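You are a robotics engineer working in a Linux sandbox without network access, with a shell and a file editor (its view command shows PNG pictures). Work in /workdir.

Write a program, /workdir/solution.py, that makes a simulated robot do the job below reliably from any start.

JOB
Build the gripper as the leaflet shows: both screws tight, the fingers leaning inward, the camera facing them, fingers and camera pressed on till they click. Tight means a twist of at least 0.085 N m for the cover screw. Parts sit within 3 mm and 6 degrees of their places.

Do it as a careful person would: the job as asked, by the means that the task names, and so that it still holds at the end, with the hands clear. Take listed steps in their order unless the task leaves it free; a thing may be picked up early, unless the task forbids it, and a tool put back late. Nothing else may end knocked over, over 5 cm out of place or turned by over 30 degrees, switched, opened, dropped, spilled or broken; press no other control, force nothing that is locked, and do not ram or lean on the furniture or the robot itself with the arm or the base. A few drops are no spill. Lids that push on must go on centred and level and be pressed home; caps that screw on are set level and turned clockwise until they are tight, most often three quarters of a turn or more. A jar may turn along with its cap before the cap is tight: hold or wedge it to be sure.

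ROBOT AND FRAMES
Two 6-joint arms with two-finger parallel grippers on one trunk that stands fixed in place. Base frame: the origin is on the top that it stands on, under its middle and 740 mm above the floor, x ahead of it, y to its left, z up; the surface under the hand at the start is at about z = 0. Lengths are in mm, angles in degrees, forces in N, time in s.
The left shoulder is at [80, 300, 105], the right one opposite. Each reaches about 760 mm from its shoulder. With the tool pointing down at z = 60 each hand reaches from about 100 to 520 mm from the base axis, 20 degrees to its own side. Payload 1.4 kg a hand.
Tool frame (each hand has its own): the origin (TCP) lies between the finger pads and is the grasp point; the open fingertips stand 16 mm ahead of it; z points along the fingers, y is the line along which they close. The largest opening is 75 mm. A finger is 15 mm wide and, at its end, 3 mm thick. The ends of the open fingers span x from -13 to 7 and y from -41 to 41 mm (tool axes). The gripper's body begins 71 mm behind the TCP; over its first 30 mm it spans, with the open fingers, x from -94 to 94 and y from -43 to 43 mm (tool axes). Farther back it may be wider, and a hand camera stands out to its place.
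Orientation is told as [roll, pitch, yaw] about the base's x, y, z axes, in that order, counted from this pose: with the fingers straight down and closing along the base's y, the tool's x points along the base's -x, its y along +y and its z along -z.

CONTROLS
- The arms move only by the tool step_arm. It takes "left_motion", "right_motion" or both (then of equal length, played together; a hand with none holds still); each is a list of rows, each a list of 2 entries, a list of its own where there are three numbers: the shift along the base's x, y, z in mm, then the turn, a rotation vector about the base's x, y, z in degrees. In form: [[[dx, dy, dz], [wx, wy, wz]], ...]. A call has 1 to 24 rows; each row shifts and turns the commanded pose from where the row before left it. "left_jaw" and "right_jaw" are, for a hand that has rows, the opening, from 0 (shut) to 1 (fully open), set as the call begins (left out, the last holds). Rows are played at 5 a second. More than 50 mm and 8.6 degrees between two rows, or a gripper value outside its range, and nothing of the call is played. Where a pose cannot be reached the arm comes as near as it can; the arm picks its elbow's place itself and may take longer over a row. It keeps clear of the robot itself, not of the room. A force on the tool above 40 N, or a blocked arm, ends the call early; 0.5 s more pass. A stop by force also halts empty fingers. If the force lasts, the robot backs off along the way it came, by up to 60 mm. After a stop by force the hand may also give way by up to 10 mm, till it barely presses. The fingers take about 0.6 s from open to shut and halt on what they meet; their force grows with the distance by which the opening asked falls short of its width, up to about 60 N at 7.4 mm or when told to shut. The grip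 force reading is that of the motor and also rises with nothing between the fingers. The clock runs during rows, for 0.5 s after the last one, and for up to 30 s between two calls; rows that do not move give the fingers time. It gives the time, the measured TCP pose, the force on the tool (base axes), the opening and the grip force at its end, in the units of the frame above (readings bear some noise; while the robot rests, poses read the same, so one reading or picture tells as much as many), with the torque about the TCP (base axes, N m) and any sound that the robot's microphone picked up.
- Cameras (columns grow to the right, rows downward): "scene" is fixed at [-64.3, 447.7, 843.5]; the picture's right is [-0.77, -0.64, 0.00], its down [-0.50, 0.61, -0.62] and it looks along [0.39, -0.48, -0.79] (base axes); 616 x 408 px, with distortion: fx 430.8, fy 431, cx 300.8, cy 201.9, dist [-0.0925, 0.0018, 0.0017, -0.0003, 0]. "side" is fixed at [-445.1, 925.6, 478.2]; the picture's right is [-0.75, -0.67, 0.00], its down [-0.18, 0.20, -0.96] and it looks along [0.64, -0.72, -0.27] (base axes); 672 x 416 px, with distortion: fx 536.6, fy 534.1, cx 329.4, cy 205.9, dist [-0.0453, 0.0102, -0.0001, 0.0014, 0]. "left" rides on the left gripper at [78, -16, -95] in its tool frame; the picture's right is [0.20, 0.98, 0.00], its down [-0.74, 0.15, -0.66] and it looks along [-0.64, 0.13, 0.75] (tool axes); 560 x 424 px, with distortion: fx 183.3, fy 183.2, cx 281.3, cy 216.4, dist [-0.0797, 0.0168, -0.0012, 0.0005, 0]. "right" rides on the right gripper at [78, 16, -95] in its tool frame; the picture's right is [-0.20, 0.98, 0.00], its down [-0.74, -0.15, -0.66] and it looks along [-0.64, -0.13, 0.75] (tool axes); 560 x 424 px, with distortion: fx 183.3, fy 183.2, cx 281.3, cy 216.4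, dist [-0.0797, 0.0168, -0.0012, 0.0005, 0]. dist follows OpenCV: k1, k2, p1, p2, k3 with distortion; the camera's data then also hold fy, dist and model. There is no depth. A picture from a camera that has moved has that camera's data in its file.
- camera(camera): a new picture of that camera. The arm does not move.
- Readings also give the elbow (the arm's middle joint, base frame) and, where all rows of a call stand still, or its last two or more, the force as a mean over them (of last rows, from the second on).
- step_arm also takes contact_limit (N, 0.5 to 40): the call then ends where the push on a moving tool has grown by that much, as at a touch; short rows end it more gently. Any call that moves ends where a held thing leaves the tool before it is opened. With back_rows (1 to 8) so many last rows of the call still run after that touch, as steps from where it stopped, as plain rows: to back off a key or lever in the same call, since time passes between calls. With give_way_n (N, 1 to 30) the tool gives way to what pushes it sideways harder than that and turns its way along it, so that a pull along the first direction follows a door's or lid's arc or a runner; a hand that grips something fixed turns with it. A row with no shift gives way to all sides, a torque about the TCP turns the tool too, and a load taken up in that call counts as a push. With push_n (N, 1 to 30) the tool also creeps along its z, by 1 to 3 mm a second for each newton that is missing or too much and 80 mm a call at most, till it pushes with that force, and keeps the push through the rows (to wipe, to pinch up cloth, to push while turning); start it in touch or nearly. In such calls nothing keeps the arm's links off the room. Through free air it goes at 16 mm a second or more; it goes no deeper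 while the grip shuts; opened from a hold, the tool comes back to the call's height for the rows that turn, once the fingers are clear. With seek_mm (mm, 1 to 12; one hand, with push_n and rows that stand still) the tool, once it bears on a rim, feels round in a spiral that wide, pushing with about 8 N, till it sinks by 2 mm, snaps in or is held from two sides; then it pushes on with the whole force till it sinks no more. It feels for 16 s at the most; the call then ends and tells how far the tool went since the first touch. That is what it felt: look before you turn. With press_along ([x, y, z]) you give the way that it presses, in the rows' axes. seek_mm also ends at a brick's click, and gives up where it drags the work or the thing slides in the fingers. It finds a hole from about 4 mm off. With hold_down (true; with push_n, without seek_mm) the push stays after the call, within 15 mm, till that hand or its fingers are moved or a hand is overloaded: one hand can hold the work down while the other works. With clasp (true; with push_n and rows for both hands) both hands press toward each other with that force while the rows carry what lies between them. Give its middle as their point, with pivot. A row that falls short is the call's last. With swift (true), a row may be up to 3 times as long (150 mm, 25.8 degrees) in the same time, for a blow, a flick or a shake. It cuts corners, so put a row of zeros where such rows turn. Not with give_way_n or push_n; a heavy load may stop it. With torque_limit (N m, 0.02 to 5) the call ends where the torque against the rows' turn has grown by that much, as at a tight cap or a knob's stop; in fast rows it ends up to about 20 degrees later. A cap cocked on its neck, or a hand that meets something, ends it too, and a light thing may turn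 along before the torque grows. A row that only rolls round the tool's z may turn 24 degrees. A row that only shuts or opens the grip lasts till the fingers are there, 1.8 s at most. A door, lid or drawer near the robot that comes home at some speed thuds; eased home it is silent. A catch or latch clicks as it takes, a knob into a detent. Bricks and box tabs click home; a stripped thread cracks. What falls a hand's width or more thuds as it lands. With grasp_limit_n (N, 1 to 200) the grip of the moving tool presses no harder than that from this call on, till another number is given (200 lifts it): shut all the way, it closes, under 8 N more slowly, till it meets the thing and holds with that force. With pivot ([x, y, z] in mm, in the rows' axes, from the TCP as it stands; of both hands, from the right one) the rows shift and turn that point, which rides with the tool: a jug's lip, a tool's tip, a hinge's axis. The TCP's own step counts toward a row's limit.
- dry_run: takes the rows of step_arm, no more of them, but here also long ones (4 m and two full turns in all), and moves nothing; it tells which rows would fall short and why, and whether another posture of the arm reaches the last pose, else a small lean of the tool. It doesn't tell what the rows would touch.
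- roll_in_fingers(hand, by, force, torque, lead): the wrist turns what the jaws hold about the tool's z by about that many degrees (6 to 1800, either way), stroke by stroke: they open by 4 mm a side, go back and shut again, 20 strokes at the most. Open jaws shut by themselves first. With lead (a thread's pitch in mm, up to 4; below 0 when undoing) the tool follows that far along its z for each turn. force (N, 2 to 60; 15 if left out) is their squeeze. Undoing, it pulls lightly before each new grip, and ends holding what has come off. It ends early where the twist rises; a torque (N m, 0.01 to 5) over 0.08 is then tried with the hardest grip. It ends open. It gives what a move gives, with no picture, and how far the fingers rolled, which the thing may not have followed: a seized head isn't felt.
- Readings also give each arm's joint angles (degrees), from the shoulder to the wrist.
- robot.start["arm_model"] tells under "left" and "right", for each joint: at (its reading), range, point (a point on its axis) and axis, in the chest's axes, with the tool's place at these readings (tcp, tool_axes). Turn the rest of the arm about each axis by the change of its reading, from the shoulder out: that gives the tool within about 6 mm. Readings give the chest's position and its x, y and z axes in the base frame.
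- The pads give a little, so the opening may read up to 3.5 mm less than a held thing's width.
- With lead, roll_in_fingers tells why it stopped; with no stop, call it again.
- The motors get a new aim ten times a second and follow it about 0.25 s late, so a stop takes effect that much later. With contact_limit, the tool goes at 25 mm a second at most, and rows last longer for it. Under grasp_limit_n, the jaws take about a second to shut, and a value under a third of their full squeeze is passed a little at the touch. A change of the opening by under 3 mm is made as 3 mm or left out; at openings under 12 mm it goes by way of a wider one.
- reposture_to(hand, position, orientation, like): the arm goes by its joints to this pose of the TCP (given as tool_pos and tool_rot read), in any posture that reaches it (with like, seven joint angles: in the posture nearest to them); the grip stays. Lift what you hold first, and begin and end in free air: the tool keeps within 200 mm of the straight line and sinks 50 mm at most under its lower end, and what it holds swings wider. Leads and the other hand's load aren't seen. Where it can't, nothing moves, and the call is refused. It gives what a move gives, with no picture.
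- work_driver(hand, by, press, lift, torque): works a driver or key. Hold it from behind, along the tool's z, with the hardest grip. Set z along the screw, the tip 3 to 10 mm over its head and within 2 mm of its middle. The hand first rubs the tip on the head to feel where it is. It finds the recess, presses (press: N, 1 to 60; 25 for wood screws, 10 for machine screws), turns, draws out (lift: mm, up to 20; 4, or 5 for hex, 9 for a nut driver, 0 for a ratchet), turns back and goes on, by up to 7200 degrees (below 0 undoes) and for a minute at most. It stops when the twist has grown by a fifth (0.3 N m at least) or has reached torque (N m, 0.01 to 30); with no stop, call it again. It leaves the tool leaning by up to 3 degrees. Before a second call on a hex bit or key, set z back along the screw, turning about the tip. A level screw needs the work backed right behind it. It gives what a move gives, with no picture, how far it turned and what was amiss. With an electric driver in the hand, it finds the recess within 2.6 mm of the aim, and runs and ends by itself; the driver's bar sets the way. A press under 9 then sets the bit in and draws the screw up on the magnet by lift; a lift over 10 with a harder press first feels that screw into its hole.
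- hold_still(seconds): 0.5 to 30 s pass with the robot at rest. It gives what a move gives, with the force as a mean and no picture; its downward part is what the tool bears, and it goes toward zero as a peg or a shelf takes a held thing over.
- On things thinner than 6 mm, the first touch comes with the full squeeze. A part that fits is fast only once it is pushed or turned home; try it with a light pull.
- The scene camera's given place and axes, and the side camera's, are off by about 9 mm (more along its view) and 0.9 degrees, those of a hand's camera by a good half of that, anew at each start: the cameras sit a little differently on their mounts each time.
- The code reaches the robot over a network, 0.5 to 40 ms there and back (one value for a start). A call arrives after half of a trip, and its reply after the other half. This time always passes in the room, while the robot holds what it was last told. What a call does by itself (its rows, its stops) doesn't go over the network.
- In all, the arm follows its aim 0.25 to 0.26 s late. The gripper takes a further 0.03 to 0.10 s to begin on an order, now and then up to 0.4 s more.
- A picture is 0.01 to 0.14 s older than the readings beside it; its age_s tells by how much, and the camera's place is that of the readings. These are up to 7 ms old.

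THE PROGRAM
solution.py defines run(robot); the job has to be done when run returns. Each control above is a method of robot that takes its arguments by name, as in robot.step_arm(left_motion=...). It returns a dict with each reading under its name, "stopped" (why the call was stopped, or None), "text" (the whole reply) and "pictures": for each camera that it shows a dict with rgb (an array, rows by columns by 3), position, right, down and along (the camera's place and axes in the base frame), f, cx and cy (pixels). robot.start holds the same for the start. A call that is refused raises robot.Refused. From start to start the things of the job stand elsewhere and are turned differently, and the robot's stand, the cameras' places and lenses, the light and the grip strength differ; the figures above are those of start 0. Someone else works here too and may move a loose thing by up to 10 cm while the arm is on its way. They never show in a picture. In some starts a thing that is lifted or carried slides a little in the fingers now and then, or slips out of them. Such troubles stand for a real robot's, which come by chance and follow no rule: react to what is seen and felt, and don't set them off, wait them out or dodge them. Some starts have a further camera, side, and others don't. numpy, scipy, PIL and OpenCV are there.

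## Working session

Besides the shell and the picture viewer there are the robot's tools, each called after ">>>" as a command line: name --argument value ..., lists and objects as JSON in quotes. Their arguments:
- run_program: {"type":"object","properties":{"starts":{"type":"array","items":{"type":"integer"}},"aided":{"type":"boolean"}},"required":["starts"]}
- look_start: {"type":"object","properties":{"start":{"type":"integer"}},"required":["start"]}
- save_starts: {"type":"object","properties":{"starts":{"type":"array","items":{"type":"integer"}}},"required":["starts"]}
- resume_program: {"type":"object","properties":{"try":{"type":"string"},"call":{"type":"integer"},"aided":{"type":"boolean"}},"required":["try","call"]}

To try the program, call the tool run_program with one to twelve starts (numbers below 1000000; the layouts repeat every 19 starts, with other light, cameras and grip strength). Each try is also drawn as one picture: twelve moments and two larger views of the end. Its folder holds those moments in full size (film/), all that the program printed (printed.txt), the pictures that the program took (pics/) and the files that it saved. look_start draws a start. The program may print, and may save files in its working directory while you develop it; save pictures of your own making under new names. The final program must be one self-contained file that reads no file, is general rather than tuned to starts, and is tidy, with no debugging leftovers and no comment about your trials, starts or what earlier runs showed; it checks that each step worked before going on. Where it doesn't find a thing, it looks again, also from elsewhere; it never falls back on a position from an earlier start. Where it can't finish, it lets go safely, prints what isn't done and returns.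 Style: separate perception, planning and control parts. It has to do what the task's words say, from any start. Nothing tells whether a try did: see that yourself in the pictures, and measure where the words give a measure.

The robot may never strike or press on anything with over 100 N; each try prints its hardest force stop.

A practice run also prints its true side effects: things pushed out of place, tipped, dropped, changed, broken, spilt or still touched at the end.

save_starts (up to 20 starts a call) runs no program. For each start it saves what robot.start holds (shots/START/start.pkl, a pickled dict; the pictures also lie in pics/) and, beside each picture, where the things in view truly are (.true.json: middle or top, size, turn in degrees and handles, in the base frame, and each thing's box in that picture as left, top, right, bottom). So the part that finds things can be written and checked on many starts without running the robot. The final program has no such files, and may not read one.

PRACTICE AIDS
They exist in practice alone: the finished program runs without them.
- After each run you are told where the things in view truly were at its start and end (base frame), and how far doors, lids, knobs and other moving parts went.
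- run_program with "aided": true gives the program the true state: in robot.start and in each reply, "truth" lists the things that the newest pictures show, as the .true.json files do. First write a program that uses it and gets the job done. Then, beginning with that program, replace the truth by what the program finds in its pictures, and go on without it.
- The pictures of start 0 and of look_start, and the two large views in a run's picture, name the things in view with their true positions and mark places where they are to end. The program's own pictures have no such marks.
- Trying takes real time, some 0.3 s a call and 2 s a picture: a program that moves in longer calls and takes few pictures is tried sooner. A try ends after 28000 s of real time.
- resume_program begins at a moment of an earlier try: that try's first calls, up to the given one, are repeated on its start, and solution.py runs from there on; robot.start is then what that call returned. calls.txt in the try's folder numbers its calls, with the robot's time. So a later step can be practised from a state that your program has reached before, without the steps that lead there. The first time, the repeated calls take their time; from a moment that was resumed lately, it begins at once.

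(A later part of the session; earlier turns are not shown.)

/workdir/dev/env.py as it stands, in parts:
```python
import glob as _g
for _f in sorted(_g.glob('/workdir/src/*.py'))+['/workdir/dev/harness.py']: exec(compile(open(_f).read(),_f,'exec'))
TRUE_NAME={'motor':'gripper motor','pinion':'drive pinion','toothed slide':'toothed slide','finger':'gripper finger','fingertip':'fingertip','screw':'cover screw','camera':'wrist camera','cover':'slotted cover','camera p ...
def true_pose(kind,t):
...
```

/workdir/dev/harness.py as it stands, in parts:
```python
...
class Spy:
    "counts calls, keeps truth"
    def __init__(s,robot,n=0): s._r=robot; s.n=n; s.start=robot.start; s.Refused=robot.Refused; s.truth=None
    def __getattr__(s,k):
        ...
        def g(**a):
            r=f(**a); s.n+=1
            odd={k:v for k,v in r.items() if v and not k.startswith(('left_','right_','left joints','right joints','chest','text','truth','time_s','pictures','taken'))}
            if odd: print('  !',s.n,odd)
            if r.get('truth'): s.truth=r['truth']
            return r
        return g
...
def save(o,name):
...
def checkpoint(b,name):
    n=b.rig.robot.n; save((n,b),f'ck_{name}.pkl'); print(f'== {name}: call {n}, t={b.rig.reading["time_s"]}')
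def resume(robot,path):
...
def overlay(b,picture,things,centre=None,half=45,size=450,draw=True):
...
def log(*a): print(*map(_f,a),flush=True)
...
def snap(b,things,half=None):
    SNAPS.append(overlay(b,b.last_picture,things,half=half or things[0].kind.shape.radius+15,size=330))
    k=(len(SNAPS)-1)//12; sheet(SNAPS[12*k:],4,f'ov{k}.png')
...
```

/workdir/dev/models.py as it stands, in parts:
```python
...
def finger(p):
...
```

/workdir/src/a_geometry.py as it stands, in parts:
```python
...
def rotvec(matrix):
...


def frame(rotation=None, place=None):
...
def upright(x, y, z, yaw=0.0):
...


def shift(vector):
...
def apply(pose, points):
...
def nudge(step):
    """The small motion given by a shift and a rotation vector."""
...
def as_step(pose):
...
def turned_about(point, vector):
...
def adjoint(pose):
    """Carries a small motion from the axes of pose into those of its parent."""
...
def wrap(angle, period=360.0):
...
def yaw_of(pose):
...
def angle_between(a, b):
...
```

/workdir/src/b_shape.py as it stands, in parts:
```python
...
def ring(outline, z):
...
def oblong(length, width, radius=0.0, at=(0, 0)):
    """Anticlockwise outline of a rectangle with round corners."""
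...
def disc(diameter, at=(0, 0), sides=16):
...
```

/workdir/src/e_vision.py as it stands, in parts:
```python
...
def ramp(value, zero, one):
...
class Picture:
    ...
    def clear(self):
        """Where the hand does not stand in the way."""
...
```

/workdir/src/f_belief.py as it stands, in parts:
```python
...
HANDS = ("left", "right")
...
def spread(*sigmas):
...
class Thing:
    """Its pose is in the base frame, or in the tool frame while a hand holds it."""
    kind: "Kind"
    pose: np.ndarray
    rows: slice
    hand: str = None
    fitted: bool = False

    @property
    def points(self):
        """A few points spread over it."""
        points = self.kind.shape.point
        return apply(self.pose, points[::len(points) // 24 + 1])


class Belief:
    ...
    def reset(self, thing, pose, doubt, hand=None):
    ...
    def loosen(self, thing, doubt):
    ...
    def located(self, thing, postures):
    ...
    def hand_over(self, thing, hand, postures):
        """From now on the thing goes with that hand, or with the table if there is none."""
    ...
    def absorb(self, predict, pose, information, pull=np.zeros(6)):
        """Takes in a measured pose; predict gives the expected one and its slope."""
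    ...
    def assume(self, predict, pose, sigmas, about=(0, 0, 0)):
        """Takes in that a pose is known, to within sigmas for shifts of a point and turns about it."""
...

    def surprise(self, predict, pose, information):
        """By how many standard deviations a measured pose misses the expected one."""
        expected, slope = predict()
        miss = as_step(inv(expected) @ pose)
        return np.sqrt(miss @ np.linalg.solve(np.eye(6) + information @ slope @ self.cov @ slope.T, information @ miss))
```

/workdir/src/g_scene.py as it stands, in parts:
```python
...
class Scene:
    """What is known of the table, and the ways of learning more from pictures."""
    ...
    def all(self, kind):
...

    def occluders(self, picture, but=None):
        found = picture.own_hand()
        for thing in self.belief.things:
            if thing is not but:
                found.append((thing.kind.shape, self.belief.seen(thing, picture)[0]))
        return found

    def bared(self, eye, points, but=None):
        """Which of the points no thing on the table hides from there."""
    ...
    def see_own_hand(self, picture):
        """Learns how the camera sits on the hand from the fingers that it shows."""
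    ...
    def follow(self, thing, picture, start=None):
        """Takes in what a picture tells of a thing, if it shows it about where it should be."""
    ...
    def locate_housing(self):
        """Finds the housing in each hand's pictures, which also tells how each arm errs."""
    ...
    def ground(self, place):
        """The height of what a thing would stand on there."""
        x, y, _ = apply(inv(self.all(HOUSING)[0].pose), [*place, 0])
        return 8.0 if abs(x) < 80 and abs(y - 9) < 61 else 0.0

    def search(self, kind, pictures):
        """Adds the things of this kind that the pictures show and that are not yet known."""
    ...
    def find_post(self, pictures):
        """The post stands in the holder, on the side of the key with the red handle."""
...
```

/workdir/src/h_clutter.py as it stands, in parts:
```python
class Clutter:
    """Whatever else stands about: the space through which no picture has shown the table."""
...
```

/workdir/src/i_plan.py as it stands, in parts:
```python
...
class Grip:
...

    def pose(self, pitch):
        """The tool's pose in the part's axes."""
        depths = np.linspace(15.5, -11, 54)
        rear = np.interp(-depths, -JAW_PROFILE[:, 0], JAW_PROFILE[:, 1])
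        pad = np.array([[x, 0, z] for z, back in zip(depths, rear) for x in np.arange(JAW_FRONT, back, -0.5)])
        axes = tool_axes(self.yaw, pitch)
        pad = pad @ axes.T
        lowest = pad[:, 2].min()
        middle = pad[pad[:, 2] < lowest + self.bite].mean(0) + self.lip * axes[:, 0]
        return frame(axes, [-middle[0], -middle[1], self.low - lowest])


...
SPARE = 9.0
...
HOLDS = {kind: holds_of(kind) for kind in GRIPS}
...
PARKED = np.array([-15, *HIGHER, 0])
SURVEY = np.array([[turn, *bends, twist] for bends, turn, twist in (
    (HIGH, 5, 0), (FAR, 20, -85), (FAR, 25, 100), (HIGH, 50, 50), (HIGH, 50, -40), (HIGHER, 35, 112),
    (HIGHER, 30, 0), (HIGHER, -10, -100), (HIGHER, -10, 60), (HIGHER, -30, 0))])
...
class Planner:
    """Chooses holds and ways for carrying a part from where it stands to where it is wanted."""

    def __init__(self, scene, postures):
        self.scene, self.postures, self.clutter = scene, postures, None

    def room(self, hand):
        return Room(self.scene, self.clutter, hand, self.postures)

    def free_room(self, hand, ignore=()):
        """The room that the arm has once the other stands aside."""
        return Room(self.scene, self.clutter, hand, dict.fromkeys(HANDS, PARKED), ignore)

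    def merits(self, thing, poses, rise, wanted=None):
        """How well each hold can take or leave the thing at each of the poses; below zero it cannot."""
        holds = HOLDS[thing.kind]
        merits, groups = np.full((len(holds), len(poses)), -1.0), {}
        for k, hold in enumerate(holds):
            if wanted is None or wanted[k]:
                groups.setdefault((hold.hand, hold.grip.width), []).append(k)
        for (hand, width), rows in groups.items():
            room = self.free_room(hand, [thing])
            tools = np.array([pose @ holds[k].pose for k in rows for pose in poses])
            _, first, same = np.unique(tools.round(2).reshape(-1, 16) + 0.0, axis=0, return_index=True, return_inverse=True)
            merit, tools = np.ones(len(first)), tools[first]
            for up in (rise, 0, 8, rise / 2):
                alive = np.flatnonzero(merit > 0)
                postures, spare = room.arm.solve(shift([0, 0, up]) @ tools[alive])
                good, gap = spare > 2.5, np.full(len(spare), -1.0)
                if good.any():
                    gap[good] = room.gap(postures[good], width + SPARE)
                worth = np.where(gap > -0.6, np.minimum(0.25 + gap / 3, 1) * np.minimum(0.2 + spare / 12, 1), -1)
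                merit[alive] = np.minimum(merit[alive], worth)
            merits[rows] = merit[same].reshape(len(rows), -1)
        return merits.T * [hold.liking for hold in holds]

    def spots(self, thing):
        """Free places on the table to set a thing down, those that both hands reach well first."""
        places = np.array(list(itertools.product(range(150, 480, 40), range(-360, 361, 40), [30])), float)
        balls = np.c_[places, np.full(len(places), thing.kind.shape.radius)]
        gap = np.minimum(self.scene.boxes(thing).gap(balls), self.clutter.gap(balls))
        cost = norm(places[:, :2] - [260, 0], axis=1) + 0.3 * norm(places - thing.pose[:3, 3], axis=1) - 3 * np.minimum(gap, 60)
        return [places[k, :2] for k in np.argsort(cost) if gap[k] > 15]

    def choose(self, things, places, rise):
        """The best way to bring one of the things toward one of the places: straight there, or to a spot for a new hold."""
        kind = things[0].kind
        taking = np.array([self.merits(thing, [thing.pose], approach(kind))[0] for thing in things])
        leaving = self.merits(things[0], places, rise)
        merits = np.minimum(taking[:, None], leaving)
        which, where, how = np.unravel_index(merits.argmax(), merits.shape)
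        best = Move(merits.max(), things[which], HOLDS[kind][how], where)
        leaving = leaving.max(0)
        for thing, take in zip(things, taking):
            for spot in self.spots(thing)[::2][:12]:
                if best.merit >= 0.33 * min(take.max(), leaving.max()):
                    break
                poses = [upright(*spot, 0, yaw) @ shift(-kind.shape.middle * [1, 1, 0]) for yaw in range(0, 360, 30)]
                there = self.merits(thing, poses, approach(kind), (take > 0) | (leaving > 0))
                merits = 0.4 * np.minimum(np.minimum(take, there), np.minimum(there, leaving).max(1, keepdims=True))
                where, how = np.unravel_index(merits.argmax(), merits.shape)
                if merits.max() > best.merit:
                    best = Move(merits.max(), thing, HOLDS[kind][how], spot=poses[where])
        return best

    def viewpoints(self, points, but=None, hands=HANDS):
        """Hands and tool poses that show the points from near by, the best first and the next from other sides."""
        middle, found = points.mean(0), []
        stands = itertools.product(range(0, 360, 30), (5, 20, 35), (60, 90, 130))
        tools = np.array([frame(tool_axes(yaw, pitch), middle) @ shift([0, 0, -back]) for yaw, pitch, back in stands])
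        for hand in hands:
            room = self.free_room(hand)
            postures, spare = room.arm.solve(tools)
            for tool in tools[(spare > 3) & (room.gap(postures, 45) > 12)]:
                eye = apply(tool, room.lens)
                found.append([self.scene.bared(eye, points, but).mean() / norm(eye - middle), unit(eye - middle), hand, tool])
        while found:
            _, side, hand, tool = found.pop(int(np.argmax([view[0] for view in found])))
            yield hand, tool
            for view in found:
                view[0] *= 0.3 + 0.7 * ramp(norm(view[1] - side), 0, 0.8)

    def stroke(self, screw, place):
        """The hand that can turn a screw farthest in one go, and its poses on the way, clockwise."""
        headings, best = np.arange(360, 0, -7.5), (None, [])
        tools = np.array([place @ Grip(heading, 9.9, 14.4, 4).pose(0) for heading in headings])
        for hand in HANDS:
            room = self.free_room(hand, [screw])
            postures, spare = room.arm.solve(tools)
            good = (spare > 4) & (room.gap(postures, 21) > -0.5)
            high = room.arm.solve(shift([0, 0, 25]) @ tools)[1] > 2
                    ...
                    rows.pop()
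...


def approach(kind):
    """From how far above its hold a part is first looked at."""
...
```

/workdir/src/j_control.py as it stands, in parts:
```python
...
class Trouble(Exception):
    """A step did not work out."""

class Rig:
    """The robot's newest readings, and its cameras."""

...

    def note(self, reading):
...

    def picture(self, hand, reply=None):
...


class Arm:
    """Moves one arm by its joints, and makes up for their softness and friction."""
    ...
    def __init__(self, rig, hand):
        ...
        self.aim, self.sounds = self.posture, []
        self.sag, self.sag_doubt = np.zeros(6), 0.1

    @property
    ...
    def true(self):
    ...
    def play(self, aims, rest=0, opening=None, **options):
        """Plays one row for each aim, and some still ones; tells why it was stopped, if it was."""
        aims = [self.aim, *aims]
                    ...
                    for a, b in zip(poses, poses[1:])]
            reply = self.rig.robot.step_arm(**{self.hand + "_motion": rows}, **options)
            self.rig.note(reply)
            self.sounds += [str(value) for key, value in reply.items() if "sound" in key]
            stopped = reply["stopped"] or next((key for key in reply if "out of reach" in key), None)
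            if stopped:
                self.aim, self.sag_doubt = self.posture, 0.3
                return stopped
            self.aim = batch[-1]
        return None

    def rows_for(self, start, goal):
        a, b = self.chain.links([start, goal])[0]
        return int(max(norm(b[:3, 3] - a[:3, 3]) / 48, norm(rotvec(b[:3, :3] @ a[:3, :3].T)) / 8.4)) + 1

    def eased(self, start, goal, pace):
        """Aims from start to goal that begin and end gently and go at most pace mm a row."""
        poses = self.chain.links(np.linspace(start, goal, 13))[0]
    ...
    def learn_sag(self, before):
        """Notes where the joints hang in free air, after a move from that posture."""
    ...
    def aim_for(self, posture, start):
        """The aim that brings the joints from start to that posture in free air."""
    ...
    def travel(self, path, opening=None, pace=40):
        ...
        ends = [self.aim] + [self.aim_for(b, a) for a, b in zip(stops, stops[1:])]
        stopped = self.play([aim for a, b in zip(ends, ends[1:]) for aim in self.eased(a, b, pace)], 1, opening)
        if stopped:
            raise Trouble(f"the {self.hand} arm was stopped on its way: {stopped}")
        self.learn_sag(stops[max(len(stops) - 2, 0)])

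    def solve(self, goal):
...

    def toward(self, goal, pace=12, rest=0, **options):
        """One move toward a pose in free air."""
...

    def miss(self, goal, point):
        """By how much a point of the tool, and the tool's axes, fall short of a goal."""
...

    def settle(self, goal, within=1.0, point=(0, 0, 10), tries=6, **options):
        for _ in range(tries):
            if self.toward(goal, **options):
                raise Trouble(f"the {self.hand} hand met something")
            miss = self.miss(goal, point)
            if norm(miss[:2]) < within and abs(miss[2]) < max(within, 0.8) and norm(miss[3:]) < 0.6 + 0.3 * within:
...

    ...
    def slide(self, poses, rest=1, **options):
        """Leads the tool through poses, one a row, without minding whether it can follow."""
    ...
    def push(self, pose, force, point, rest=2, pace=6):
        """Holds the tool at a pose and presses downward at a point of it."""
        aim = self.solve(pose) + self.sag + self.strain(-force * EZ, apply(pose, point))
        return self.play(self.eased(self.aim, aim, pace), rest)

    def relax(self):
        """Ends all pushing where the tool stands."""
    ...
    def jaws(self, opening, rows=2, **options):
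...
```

```bash
cd /workdir; cat > src/k_job.py <<'E'


# ----------------------------------------------------------------------------
# The job
# ----------------------------------------------------------------------------

LOOSE_KINDS = (HOLDER, COVER, RACK, CAMERA, TIP, PINION, MOTOR, FINGER, SCREW)
THREAD = 6.0
SEARCH = np.array([0.55 * np.sqrt(max(k - 2, 0)) * np.array([np.cos(2.4 * k), np.sin(2.4 * k)]) for k in range(18)])


@dataclass(eq=False)
class Seat:
    """Where a part belongs on the one under it.

    On its way there it can catch on ledges so many mm higher, and it takes a shove (N) to pass them.
    It is pressed home with up to push (N), or else let go drop mm higher.
    """
    name: str
    kind: Kind
    under: "Seat"
    pose: np.ndarray
    ledges: tuple
    shove: float = 0.0
    push: float = 8.0
    clicks: bool = False
    drop: float = 0.0
    thing: Thing = None

    def place(self, turn=0):
        return self.under.thing.pose @ self.pose @ upright(0, 0, 0, turn)


def leaflet(housing):
    """The seats, in the order of the leaflet."""
    base = Seat("housing", HOUSING, None, np.eye(4), (), thing=housing)
    motor = Seat("motor", MOTOR, base, shift([0, 0, 24.3]), (27.7,), push=0, drop=13)
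    pinion = Seat("pinion", PINION, motor, shift([0, 0, 28]), (10,))
    racks = [Seat(f"{which} slide", RACK, base, upright(x, 0, TRAY, turn), (10.5,))
             for which, x, turn in (("first", 36, 0), ("second", -36, 180))]
    cover = Seat("cover", COVER, base, shift([0, 0, RIM]), (17.5, 4))
    screws = [Seat(f"{which} screw", SCREW, base, shift([0, y, LID - 12 + THREAD]), (6,), push=4)
              for which, y in (("first", 32), ("second", -32))]
    fingers = [Seat(rack.name.replace("slide", "finger"), FINGER, rack, shift([0, 0, 15.5]), (12,), push=34, clicks=True)
               for rack in racks]
    tips = [Seat(finger.name + "tip", TIP, finger, shift([-19, 0, 46]), (12,), shove=12, push=20) for finger in fingers]
    post = Seat("camera post", POST, base, shift([0, 53, 32.2]), (20,))
    camera = Seat("camera", CAMERA, post, shift([0, 0, 74.8]), (10,), push=34, clicks=True)
    return [motor, pinion, *racks, cover, *screws, *fingers, *tips, post, camera]


class Handler:
    """Looks for parts, takes them and sets them down."""

    def __init__(self, robot):
        self.scene = Scene(robot.start)
        self.belief = self.scene.belief
        self.rig = Rig(robot, self.belief)
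        self.arms = {hand: Arm(self.rig, hand) for hand in HANDS}
        self.planner = Planner(self.scene, self.rig.postures)
        self.move = None

    def survey(self):
        """Looks over the whole table with each hand in turn."""
        for hand, arm in self.arms.items():
            self.scene.pictures.append(self.rig.picture(hand, self.rig.robot.start))
            self.scene.see_own_hand(self.scene.pictures[-1])
            arm.travel([arm.solve(shift([-48, 0, 56]) @ turned_about(arm.pose[:3, 3], [0, -8, 0]) @ arm.pose)], 10)
            arm.travel([PARKED])
        for hand, arm in self.arms.items():
            for posture in SURVEY:
                arm.travel([posture])
                self.scene.pictures.append(self.rig.picture(hand))
            self.scene.see_own_hand(self.scene.pictures[-1])
            arm.travel([PARKED])

    def take_stock(self):
        if not self.scene.locate_housing():
            raise Trouble("the housing is not to be seen")
        for kind in LOOSE_KINDS:
            self.scene.search(kind, self.scene.pictures)
        self.scene.find_post(self.scene.pictures)
        self.planner.clutter = Clutter(self.scene)
        for kind in LOOSE_KINDS:
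            if len(self.scene.all(kind)) < kind.count:
                self.hunt(kind)

    def hunt(self, kind, near=None):
        """Looks for missing things of a kind: around where one was last known to be, then everywhere."""
        pictures = []
        for points, count in self.planner.hiding_places(near):
            for hand, tool in itertools.islice(self.planner.viewpoints(points, backs=(110, 150)), count):
                self.go(self.arms[hand], tool, 10)
                self.look(hand, self.scene.housing)
                pictures.append(self.picture)
            self.scene.search(kind, pictures[-8:])
            log("hunt", kind.name, points.mean(0), len(pictures), self.scene.debug)
            if len(self.scene.all(kind)) == kind.count:
                return

    def look(self, hand, *things):
        """Takes a picture and follows the things in it; tells whether it showed the last one."""
        self.picture = self.rig.picture(hand)
        fits = [self.scene.follow(thing, self.picture) for thing in things]
        self.fits = [f and round(f.agreement, 2) for f in fits]  # dev
        return bool(fits[-1])

    def inspect(self, thing, times=1):
        """Looks at a thing from near by, from several sides if need be; tells whether it is where it should be."""
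        seen = 0
        for hand, tool in itertools.islice(self.planner.viewpoints(thing.points, thing), times + 1):
            self.go(self.arms[hand], tool, 45)
            seen += self.look(hand, self.scene.housing, thing)
            log("inspect", thing.kind.name, hand, self.fits)
            snap(self, [thing])
            if seen == times:
                break
        return seen > 0

    def lose(self, thing, why):
        place = self.belief.located(thing, self.rig.postures)[0][:3, 3]
        self.belief.things.remove(thing)
        return Lost(f"the {thing.kind.name} {why}", thing.kind, place)

    def go(self, arm, goal, opening=None):
        """Brings the hand to a pose by a clear way, the other arm standing aside."""
        for other in self.arms.values():
            if other is not arm:
                self.park(other)
        (posture,), (room,) = arm.true.solve(goal)
        if room < 1:
            raise Trouble(f"the {arm.hand} arm cannot reach that far")
        self.reach(arm, posture, opening)

    def park(self, arm):
        if np.abs(arm.posture - PARKED).max() > 5:
            self.reach(arm, PARKED)

    def reach(self, arm, posture, opening=None):
        path = self.planner.room(arm.hand).path(arm.posture, posture, max(opening or 0, arm.opening))
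        if path is None:
            raise Trouble(f"no clear way for the {arm.hand} arm")
        arm.travel(path, opening)

    def pick(self, move):
        thing, hold, hand = move.thing, move.hold, move.hold.hand
        arm, housing, rise = self.arms[hand], self.scene.housing, approach(thing.kind)

        def above(height):
            return shift([0, 0, height]) @ thing.pose @ hold.pose

        self.belief.loosen(thing, spread(2, 2, 0, 0, 0, 3))
        hidden = self.scene.bared(apply(above(rise), self.belief.mounts[hand][:3, 3]), thing.points, thing).mean() < 0.6
        if hidden and not self.inspect(thing, 2):
            raise self.lose(thing, "is not where it was")
        self.go(arm, above(rise), hold.grip.width + SPARE)
        seen = self.look(hand, housing, thing) or hidden
        log("over", self.fits, hidden, truth_of(self, thing))
        snap(self, [thing])
        if not seen:
            if not self.inspect(thing, 2):
                raise self.lose(thing, "is not where it was")
            self.go(arm, above(rise), hold.grip.width + SPARE)
            self.look(hand, housing, thing)
        arm.settle(above(12), 2)
        self.look(hand, housing, thing)
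        arm.settle(above(3), 1.2)
        arm.settle(above(0), 0.8)
        self.look(hand, housing, thing)
        if not hold.grip.fits(arm.jaws(0, 4)):
            log("missed", arm.opening, truth_of(self, thing))
            arm.jaws(hold.grip.width + SPARE, 3)
            arm.rise(rise)
            raise self.lose(thing, "was not between the fingers")
        self.belief.hand_over(thing, hand, self.rig.postures)
        self.belief.clamp(thing, hold)
        self.move = move
        arm.rise(30)
        self.look(hand, thing)
        log("lifted", as_step(hold.pose @ thing.pose), self.fits, arm.opening, truth_of(self, thing))

    def let_go(self, arm, thing):
        self.belief.hand_over(thing, None, self.rig.postures)
        self.move = None
        arm.jaws(arm.opening + SPARE, 3)
        arm.rise(approach(thing.kind))

    def set_down(self, arm, thing, spot):
        def goal(height):
            return shift([0, 0, height]) @ spot @ inv(thing.pose)

        self.go(arm, goal(25))
        self.look(arm.hand, self.scene.housing, thing)
        arm.settle(goal(4), 2, thing.pose[:3, 3])
        arm.slide([goal(height) for height in np.linspace(3, -4, 8)], 2)
        log("set down", as_step(inv(spot) @ arm.pose @ thing.pose), arm.force)
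        arm.relax()
        self.let_go(arm, thing)
        self.belief.reset(thing, upright(*thing.pose[:2, 3], 0, yaw_of(thing.pose)), spread(1.5, 1.5, 0.1, 0.1, 0.1, 2))
        self.look(arm.hand, thing)
        snap(self, [thing])

    def empty_hands(self):
        """Sets down what a hand still holds."""
        if self.move:
            thing, hold = self.move.thing, self.move.hold
            arm = self.arms[hold.hand]
            if not hold.grip.fits(arm.jaws(0)):
                self.move = None
                raise self.lose(thing, "slipped out of the fingers")
            arm.rise(30)
            self.set_down(arm, thing, self.planner.resting_place(thing, hold))


class Builder(Handler):
    """Fits the parts, one seat after the other."""

    def __init__(self, robot):
        super().__init__(robot)
        self.seats, self.done = [], []

    def build(self):
        if not self.seats:
            self.survey()
            checkpoint(self, "survey")
            self.take_stock()
            self.seats = leaflet(self.scene.housing)
            checkpoint(self, "stock")
        for seat in self.seats:
            if seat.name in self.done:  # dev
                continue  # dev
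            self.persist(self.fit, seat)
            if seat.kind is SCREW:
                self.persist(self.tighten, seat)
            self.done.append(seat.name)
            checkpoint(self, seat.name.replace(" ", ""))

    def persist(self, step, seat):
        """Tries a step until it has worked, clearing up after each failure."""
        lost = None
        for _ in range(12):
            try:
                self.empty_hands()
                if lost:
                    self.hunt(lost.kind, lost.place)
                    lost = None
                return step(seat)
            except Trouble as trouble:
                print(f"{seat.name}: {trouble}")
                lost = trouble if isinstance(trouble, Lost) else lost
        raise Trouble(f"the {seat.name} could not be fitted")

    def fit(self, seat):
        """Brings a part to its seat, by way of a spot on the table if it needs another hold."""
        turns = np.arange(0, 360, seat.kind.period or 30)
        for _ in range(5):
            things = [thing for thing in self.scene.all(seat.kind) if not thing.fitted]
            if not things:
                raise Lost(f"no {seat.kind.name} is in sight", seat.kind, None)
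            places = [seat.place(turn) @ shift([0, 0, seat.drop]) for turn in turns]
            move = self.planner.choose(things, places, seat.ledges[0] - seat.drop + 12)
            log(seat.name, move.merit, move.hold.hand, move.hold.grip, move.hold.liking, move.place, move.spot is not None and as_step(move.spot))
            if move.merit < 0:
                raise Trouble("no hand can take it there")
            arm = self.arms[move.hold.hand]
            self.planner.tried(move)
            self.pick(move)
            if move.spot is None:
                self.insert(arm, move.thing, seat, turns[move.place])
                return self.release(arm, move.thing, seat, turns[move.place])
            self.set_down(arm, move.thing, move.spot)
        raise Trouble("no hold leads to the seat")

    def insert(self, arm, thing, seat, turn):
        """Lowers a held part past each ledge, lifting it and trying a little aside where it catches, and presses it home."""
        marks = list(dict.fromkeys([self.scene.housing, seat.under.thing, thing]))

        def goal(height, aside=(0, 0)):
            return seat.place(turn) @ shift([*aside, height]) @ inv(thing.pose)

        def offset():
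            return (inv(seat.place(turn)) @ arm.pose @ thing.pose)[:3, 3]

        def press(force):
            arm.push(goal(offset()[2], offset()[:2] / 2), force, thing.pose[:3, 3])

        self.go(arm, goal(seat.ledges[0] + 12))
        self.look(arm.hand, *marks)
        log("arrived", self.fits, offset(), arm.opening, truth_of(self, thing))
        arm.sounds.clear()
        for ledge in seat.ledges:
            drift = np.zeros(2)
            for aside in SEARCH:
                arm.settle(goal(ledge + 2.5, aside - drift), 0.7, thing.pose[:3, 3])
                self.look(arm.hand, *marks)
                snap(self, marks[::-1]) if not aside.any() else 0
                arm.slide([goal(ledge + height, aside - drift) for height in np.linspace(1.5, -7, 9)], 2)
                drift += 0.4 * (offset()[:2] - aside)
                if seat.shove:
                    press(seat.shove)
                log("tried", self.fits, aside, offset(), arm.force)
                if offset()[2] < ledge - min(3, 0.55 * ledge) - 0.17 * seat.shove:
                    break
            else:
                raise Trouble("it does not go in")
        aside = offset()[:2] / 2
        arm.slide([goal(height, aside) for height in np.linspace(offset()[2] - 3, seat.drop - (not seat.drop), 6)], 2)
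        for force in np.linspace(0, seat.push, int(seat.push / 4) + 1)[1:]:
            if seat.clicks and arm.sounds:
                break
            press(force)
        log("pushed", seat.push and force, offset(), arm.force, arm.sounds)
        arm.relax()
        log("relaxed", offset(), arm.force)
        if seat.clicks and not arm.sounds:
            raise Trouble("it does not click")

    def release(self, arm, thing, seat, turn):
        """Lets go of a part in its seat, and makes sure that it sits there."""
        self.let_go(arm, thing)
        thing.pose = thing.pose @ shift([0, 0, -seat.drop])
        self.belief.loosen(thing, spread(2, 2, 2, 2, 2, 2))
        self.belief.assume(partial(self.belief.relative, thing, seat.under.thing, self.rig.postures),
                           seat.pose @ upright(0, 0, 0, turn), [0.5, 0.5, 1.5, 0.5, 0.5, 1])
        thing.fitted = True
        seen = self.look(arm.hand, self.scene.housing, thing) or self.inspect(thing)
        off = as_step(inv(seat.place(turn)) @ thing.pose)
        log("left", self.fits, off, truth_of(self, thing))
        snap(self, [thing, seat.under.thing])
        if not seen:
            raise self.lose(thing, "is not in its seat")
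        if norm(off[:3]) > 2.7:
            thing.fitted = False
            raise Trouble("it does not sit right")
        seat.thing = thing

    def tighten(self, seat):
        """Turns a screw down with the fingers until it twists back hard."""
        housing, screw, home = seat.under.thing, seat.thing, seat.pose @ shift([0, 0, -THREAD])
        hand, tools = self.planner.stroke(screw, housing.pose @ home)
        if len(tools) < 6:
            raise Trouble("there is no room to turn it")
        arm, stroke, turned = self.arms[hand], inv(housing.pose) @ tools, 0.0
        self.go(arm, shift([0, 0, 25]) @ tools[0], 20)
        self.look(hand, housing, screw)
        tools = housing.pose @ stroke
        while turned < 360 * THREAD + 1200:
            arm.settle(tools[0], 1.2)
            arm.jaws(0, 4)
            reached, twist = arm.twist_through(shift([0, 0, -3 * (turned < 300)]) @ tools)
            turned += max(reached, 3) * Planner.STROKE_STEP
            arm.relax()
            arm.jaws(20)
            if twist > 0.14:
                break
            arm.slide(tools[reached::-1], 0)
        log("turned", hand, len(tools), turned, twist, arm.sounds)
        arm.rise(25)
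        self.belief.loosen(screw, spread(0.2, 0.2, 3, 0.1, 0.1, 1))
        screw.pose = housing.pose @ home @ shift([0, 0, max(THREAD - turned / 360, 0) / 2])
        seen = self.look(hand, housing, screw) or self.inspect(screw)
        height = (inv(housing.pose @ home) @ screw.pose)[2, 3]
        log("tight", self.fits, height, truth_of(self, screw))
        snap(self, [screw, housing])
        if twist <= 0.14 or not seen or height > 1.8:
            raise Trouble("it is not tight yet")

    def withdraw(self):
        """Leaves both hands empty and clear of everything."""
        for step in (self.empty_hands, *(partial(self.park, arm) for arm in self.arms.values())):
            try:
                step()
            except Trouble as trouble:
                print(trouble)


def run(robot):
    builder = Builder(robot)
    try:
        builder.build()
    except Trouble as trouble:
        left = [seat.name for seat in builder.seats if seat.name not in builder.done]
        print(f"Not finished, as {trouble}. Still to do: {', '.join(left) or 'everything'}.")
    else:
        print("The gripper is built.")
    builder.withdraw()
E
python3 - <<'E'
p='src/j_control.py'; s=open(p).read()
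s=s.replace('''class Rig:''','''class Lost(Trouble):
    """A thing of that kind has to be looked for, first around that place if one is known."""

    def __init__(self, message, kind, place):
        super().__init__(message)
        self.kind, self.place = kind, place


class Rig:''')
a=s.index('            reply = self.rig.robot.step_arm'); b=s.index('    def rows_for')
s=s[:a]+'''            try:
                reply = self.rig.robot.step_arm(**{self.hand + "_motion": rows}, **options)
            except self.rig.robot.Refused as refusal:
                raise Trouble(f"the {self.hand} arm refused a move: {refusal}") from refusal
            self.rig.note(reply)
            self.sounds += [sound for sound in ("snap", "click") if sound in str(reply.get("heard"))]
            stopped = reply["stopped"] or next((key for key in reply if "out of reach" in key), None)
            if stopped:
                self.aim, self.sag_doubt = self.posture, 0.3
                if "torque" in stopped:
                    return True
                raise Trouble(f"the {self.hand} arm fell short: {stopped}")
            self.aim = batch[-1]
        return False

'''+s[b:]
s=s.replace('tells why it was stopped, if it was."""','tells whether a torque limit ended them."""')
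s=s.replace('''        stopped = self.play([aim for a, b in zip(ends, ends[1:]) for aim in self.eased(a, b, pace)], 1, opening)
        if stopped:
            raise Trouble(f"the {self.hand} arm was stopped on its way: {stopped}")
''','''        self.play([aim for a, b in zip(ends, ends[1:]) for aim in self.eased(a, b, pace)], 1, opening)
''')
a=s.index('    def toward('); b=s.index('    def miss(')
s=s[:a]+'''    def toward(self, goal):
        """One move toward a pose in free air."""
        before = self.posture
        aims = self.eased(self.aim, self.aim_for(self.solve(goal), before), 12)
        self.play(aims, int(not aims))
        self.learn_sag(before)

'''+s[b:]
s=s.replace('''point=(0, 0, 10), tries=6, **options):
        for _ in range(tries):
            if self.toward(goal, **options):
                raise Trouble(f"the {self.hand} hand met something")
''','''point=(0, 0, 10), tries=6):
        """Moves toward a pose again and again, until a point of the tool lies close to where it should."""
        for _ in range(tries):
            self.toward(goal)
''')
s=s.replace('''    @property
    def twist(self):
        """The torque against a clockwise turn, in N m."""
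        return self.rig.reading[self.hand + "_moment"][2]
''','''    def rise(self, height):
        """Goes straight up, gently at first, and no farther than the joints allow."""
        start = self.pose
        poses = np.array([shift([0, 0, height * share]) @ start for share in (0.07, 0.17, 0.33, 0.53, 0.75, 0.92, 1)])
        poses = poses[self.true.solve(poses, self.posture)[1] > 0.5]
        if len(poses):
            self.slide(poses)

    def twist_through(self, tools):
        """Turns what the jaws hold through these poses; tells up to which one, and the torque (N m) that then held against it."""
        stopped = self.slide(tools[1:], 0, torque_limit=0.2)
        reached = int(np.argmax((tools[:, :3, :3] * self.pose[:3, :3]).sum((1, 2))))
        if not stopped or reached + 4 >= len(tools):
            return reached, 0.0
        twists = []
        for reached in range(reached + 1, reached + 5):
            self.slide(tools[reached:reached + 1], 0)
            twists.append(self.rig.reading[self.hand + "_moment"][2])
        log("twists", reached, twists)
        return reached, np.mean(twists[1:])
''')
s=s.replace('''        stopped = self.slide(tools[1:], 0, torque_limit=0.2)
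        reached = int(np.argmax((tools[:, :3, :3] * self.pose[:3, :3]).sum((1, 2))))
        if not stopped or reached + 4 >= len(tools):
            return reached, 0.0
''','''        stopped = self.slide(tools[1:len(tools) - 4 * self.stiff], 0, torque_limit=0.2)
        reached = int(np.argmax((tools[:, :3, :3] * self.pose[:3, :3]).sum((1, 2))))
        self.stiff = stopped or self.rig.reading[self.hand + "_moment"][2] > 0.12
        if not self.stiff or reached + 4 >= len(tools):
            return reached, 0.0
''')
s=s.replace("self.sag, self.sag_doubt = np.zeros(6), 0.1","self.sag, self.sag_doubt = np.zeros(6), 0.1\n        self.stiff = False")
s=s.replace("        return self.play(self.eased(self.aim, aim, pace), rest)","        self.play(self.eased(self.aim, aim, pace), rest)")
open(p,'w').write(s)

p='src/f_belief.py'; s=open(p).read()
s=s.replace('''    def surprise(''','''    def clamp(self, thing, hold):
        """Takes in that the jaws have centred a part and squared it to their pads."""
        grip = hold.grip
        axes = frame(rot([0, 0, grip.yaw]), [0, 0, grip.low + grip.bite / 2])
        away = as_step(inv(thing.pose @ axes) @ inv(hold.pose) @ axes)
        squared = np.array([0, 1, 0, 1, 0, grip.flat])
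        pose = thing.pose @ axes @ nudge(away * squared) @ inv(axes)
        self.loosen(thing, adjoint(axes) @ spread(0.25, 30, 0.25, 30, 0.5, 30 if grip.flat else 1.5) @ adjoint(axes).T)
        into = adjoint(inv(axes))
        self.absorb(partial(self.in_hand, thing), pose, into.T @ np.diag(squared * 25.0) @ into)

    def surprise(''')
open(p,'w').write(s)

p='src/g_scene.py'; s=open(p).read()
s=s.replace('''    def occluders(''','''    @property
    def housing(self):
        return self.all(HOUSING)[0]

    def occluders(''')
s=s.replace("self.all(HOUSING)[0].pose","self.housing.pose")
open(p,'w').write(s)

p='src/i_plan.py'; s=open(p).read()
s=s.replace('''    def pose(self, pitch):''','''    def fits(self, opening):
        """Whether jaws that have stopped at that opening can be holding the part."""
        return self.width - 4 < opening < self.width + 2

    def pose(self, pitch):''')
s=s.replace('''        self.scene, self.postures, self.clutter = scene, postures, None
''','''        self.scene, self.postures, self.clutter = scene, postures, None
        self.doubts = {}
''')
s=s.replace('''is wanted."""

    def __init__''','''is wanted."""
    STROKE_STEP = 7.5

    def __init__''')
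s=s.replace("np.arange(360, 0, -7.5)","np.arange(360, 0, -self.STROKE_STEP)")
s=s.replace('''        return merits.T * [hold.liking for hold in holds]
''','''        return merits.T * [hold.liking * self.doubts.get((thing, hold), 1) for hold in holds]

    def tried(self, move):
        """Should the thing have to be taken again, other holds come first."""
        for hold in HOLDS[move.thing.kind]:
            if hold.hand == move.hold.hand:
                unlike = norm(rotvec(hold.pose[:3, :3].T @ move.hold.pose[:3, :3]))
                self.doubts[move.thing, hold] = self.doubts.get((move.thing, hold), 1) * (0.5 + 0.5 * ramp(unlike, 0, 40))
''')
s=s.replace('''    def choose(self''','''    def standings(self, thing, spot):
        return [upright(*spot, 0, yaw) @ shift(-thing.kind.shape.middle * [1, 1, 0]) for yaw in range(0, 360, 30)]

    def resting_place(self, thing, hold):
        """A pose on the table in which a held thing can be left."""
        wanted = [other is hold for other in HOLDS[thing.kind]]
        for spot in self.spots(thing):
            poses = self.standings(thing, spot)
            merits = self.merits(thing, poses, approach(thing.kind), wanted).max(1)
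            if merits.max() > 0.1 * self.doubts.get((thing, hold), 1):
                return poses[merits.argmax()]
        raise Trouble(f"there is no room to set the {thing.kind.name} down")

    def choose(self''')
s=s.replace("poses = [upright(*spot, 0, yaw) @ shift(-kind.shape.middle * [1, 1, 0]) for yaw in range(0, 360, 30)]\n                there","poses = self.standings(thing, spot)\n                there")
s=s.replace("0.3 * norm(places - thing.pose[:3, 3], axis=1)","0.3 * norm(places - here, axis=1)")
s=s.replace('''        balls = np.c_[places, np.full''','''        here = self.scene.belief.located(thing, self.postures)[0][:3, 3]
        balls = np.c_[places, np.full''')
s=s.replace("def viewpoints(self, points, but=None, hands=HANDS):","def viewpoints(self, points, but=None, backs=(60, 90, 130)):")
s=s.replace("(5, 20, 35), (60, 90, 130))","(5, 20, 35), backs)").replace("        for hand in hands:\n","        for hand in HANDS:\n")
s=s.replace('''    def viewpoints(''','''    def hiding_places(self, near):
        """Patches of the table to look at for a missing thing, and from how many sides."""
        housing = self.scene.housing.pose
        if near is not None:
            yield ring(disc(90, near[:2]), 10), 3
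            yield from ((ring(disc(60, place), 10), 2) for place in disc(220, near[:2], 5))
        for x, y, length, width in ((0, 55, 130, 40), (0, -50, 130, 30), (78, 0, 25, 90), (-78, 0, 25, 90)):
            yield apply(housing, ring(oblong(length, width, 10, (x, y)), 15)), 2
        for x, y in itertools.product((470, 310, 150), range(-400, 401, 160)):
            yield ring(disc(120, (x, y)), 10), 2

    def viewpoints(''')
open(p,'w').write(s)

p='dev/harness.py'; s=open(p).read()
s+='''
def truth_of(b,thing):
    "true minus believed middle (base axes), yaw, tilt true/believed"
    P=b.belief.located(thing,b.rig.postures)[0]; c=apply(P,thing.kind.shape.middle)
    T=[t for t in b.rig.robot.truth or [] if t['name']==TRUE_NAME[thing.kind.name]]
    if not T: return 'T-'
    t=min(T,key=lambda t:norm(np.array(t['centre'])-c)); d=np.array(t['centre'])-c
    dy=wrap(t['yaw']-yaw_of(P),thing.kind.period) if thing.kind.period else 0
    return f"T[{d[0]:.1f} {d[1]:.1f} {d[2]:.1f} y{dy:.0f} t{t['tilt']}/{angle_between(P[:3,2],EZ):.0f}]"
'''
s=s.replace("SNAPS.append(overlay(b,b.last_picture","SNAPS.append(overlay(b,b.picture")
s=s.replace("            if r.get('truth'): s.truth=r['truth']","            if r.get('truth'):\n                s.truth=r['truth']; s.all.append((s.n,r['truth']))")
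s=s.replace("s.truth=None","s.truth=None; s.all=[(0,robot.start.get('truth') or [])] if robot.start else []")
s=s.replace('''save((n,b),f'ck_{name}.pkl');''','''b.truths=b.rig.robot.all if name in('survey','stock') else None; save((n,b),f'ck_{name}.pkl');''')
open(p,'w').write(s)
E
cat > solution.py <<'E'
import sys; sys.path.insert(0,'/workdir/dev')
from env import *
def run(robot):
    b=Builder(Spy(robot)); b.survey(); checkpoint(b,'survey')
E
python3 -c "import solution"; grep -n "yaw" dev/env.py; cat dev/ts2.py; df -h /workdir | tail -1; du -sh runs
```

```text
5:    return upright(*t['centre'][:2],t['foot_top_z'][0],t['yaw'])@shift(-kind.shape.middle*[1,1,0])
from ts import *
for run in sys.argv[1:]:
    t=time.time(); S,D=scene_of(run); B=S.belief; TR=all_truth(D)
    print(run,S.locate_housing(),S.all(HOUSING)[0].pose[:2,3],round(yaw_of(S.all(HOUSING)[0].pose),1),round(time.time()-t,1))
    for kind in (HOLDER,COVER,RACK,CAMERA,TIP,PINION,MOTOR,FINGER,SCREW):
        t=time.time(); S.search(kind,S.pictures); out=[]
        for th in S.all(kind):
            P=min((true_pose(kind,t) for t in TR if t['name']==TRUE_NAME[kind.name]),key=lambda P:norm(P[:3,3]-th.pose[:3,3]))
            out.append(f"{(th.pose-P)[:3,3].round(1)} {wrap(yaw_of(th.pose)-yaw_of(P),kind.period or 1e-9):.1f}")
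        print(f'  {kind.name:14}',*out,'|',[float(d[0]) for d in S.debug],round(time.time()-t,1))
    for h in HANDS:
        q=S.pictures[0].postures[h]; print(h,B.errors[h][:6],B.errors[h][12:],'home err',(B.tool(h,q)[0]-B.chains[h].pose(q))[:3,3])
/dev/vda        252G  2.5G   79G   3% /
993M	runs
```

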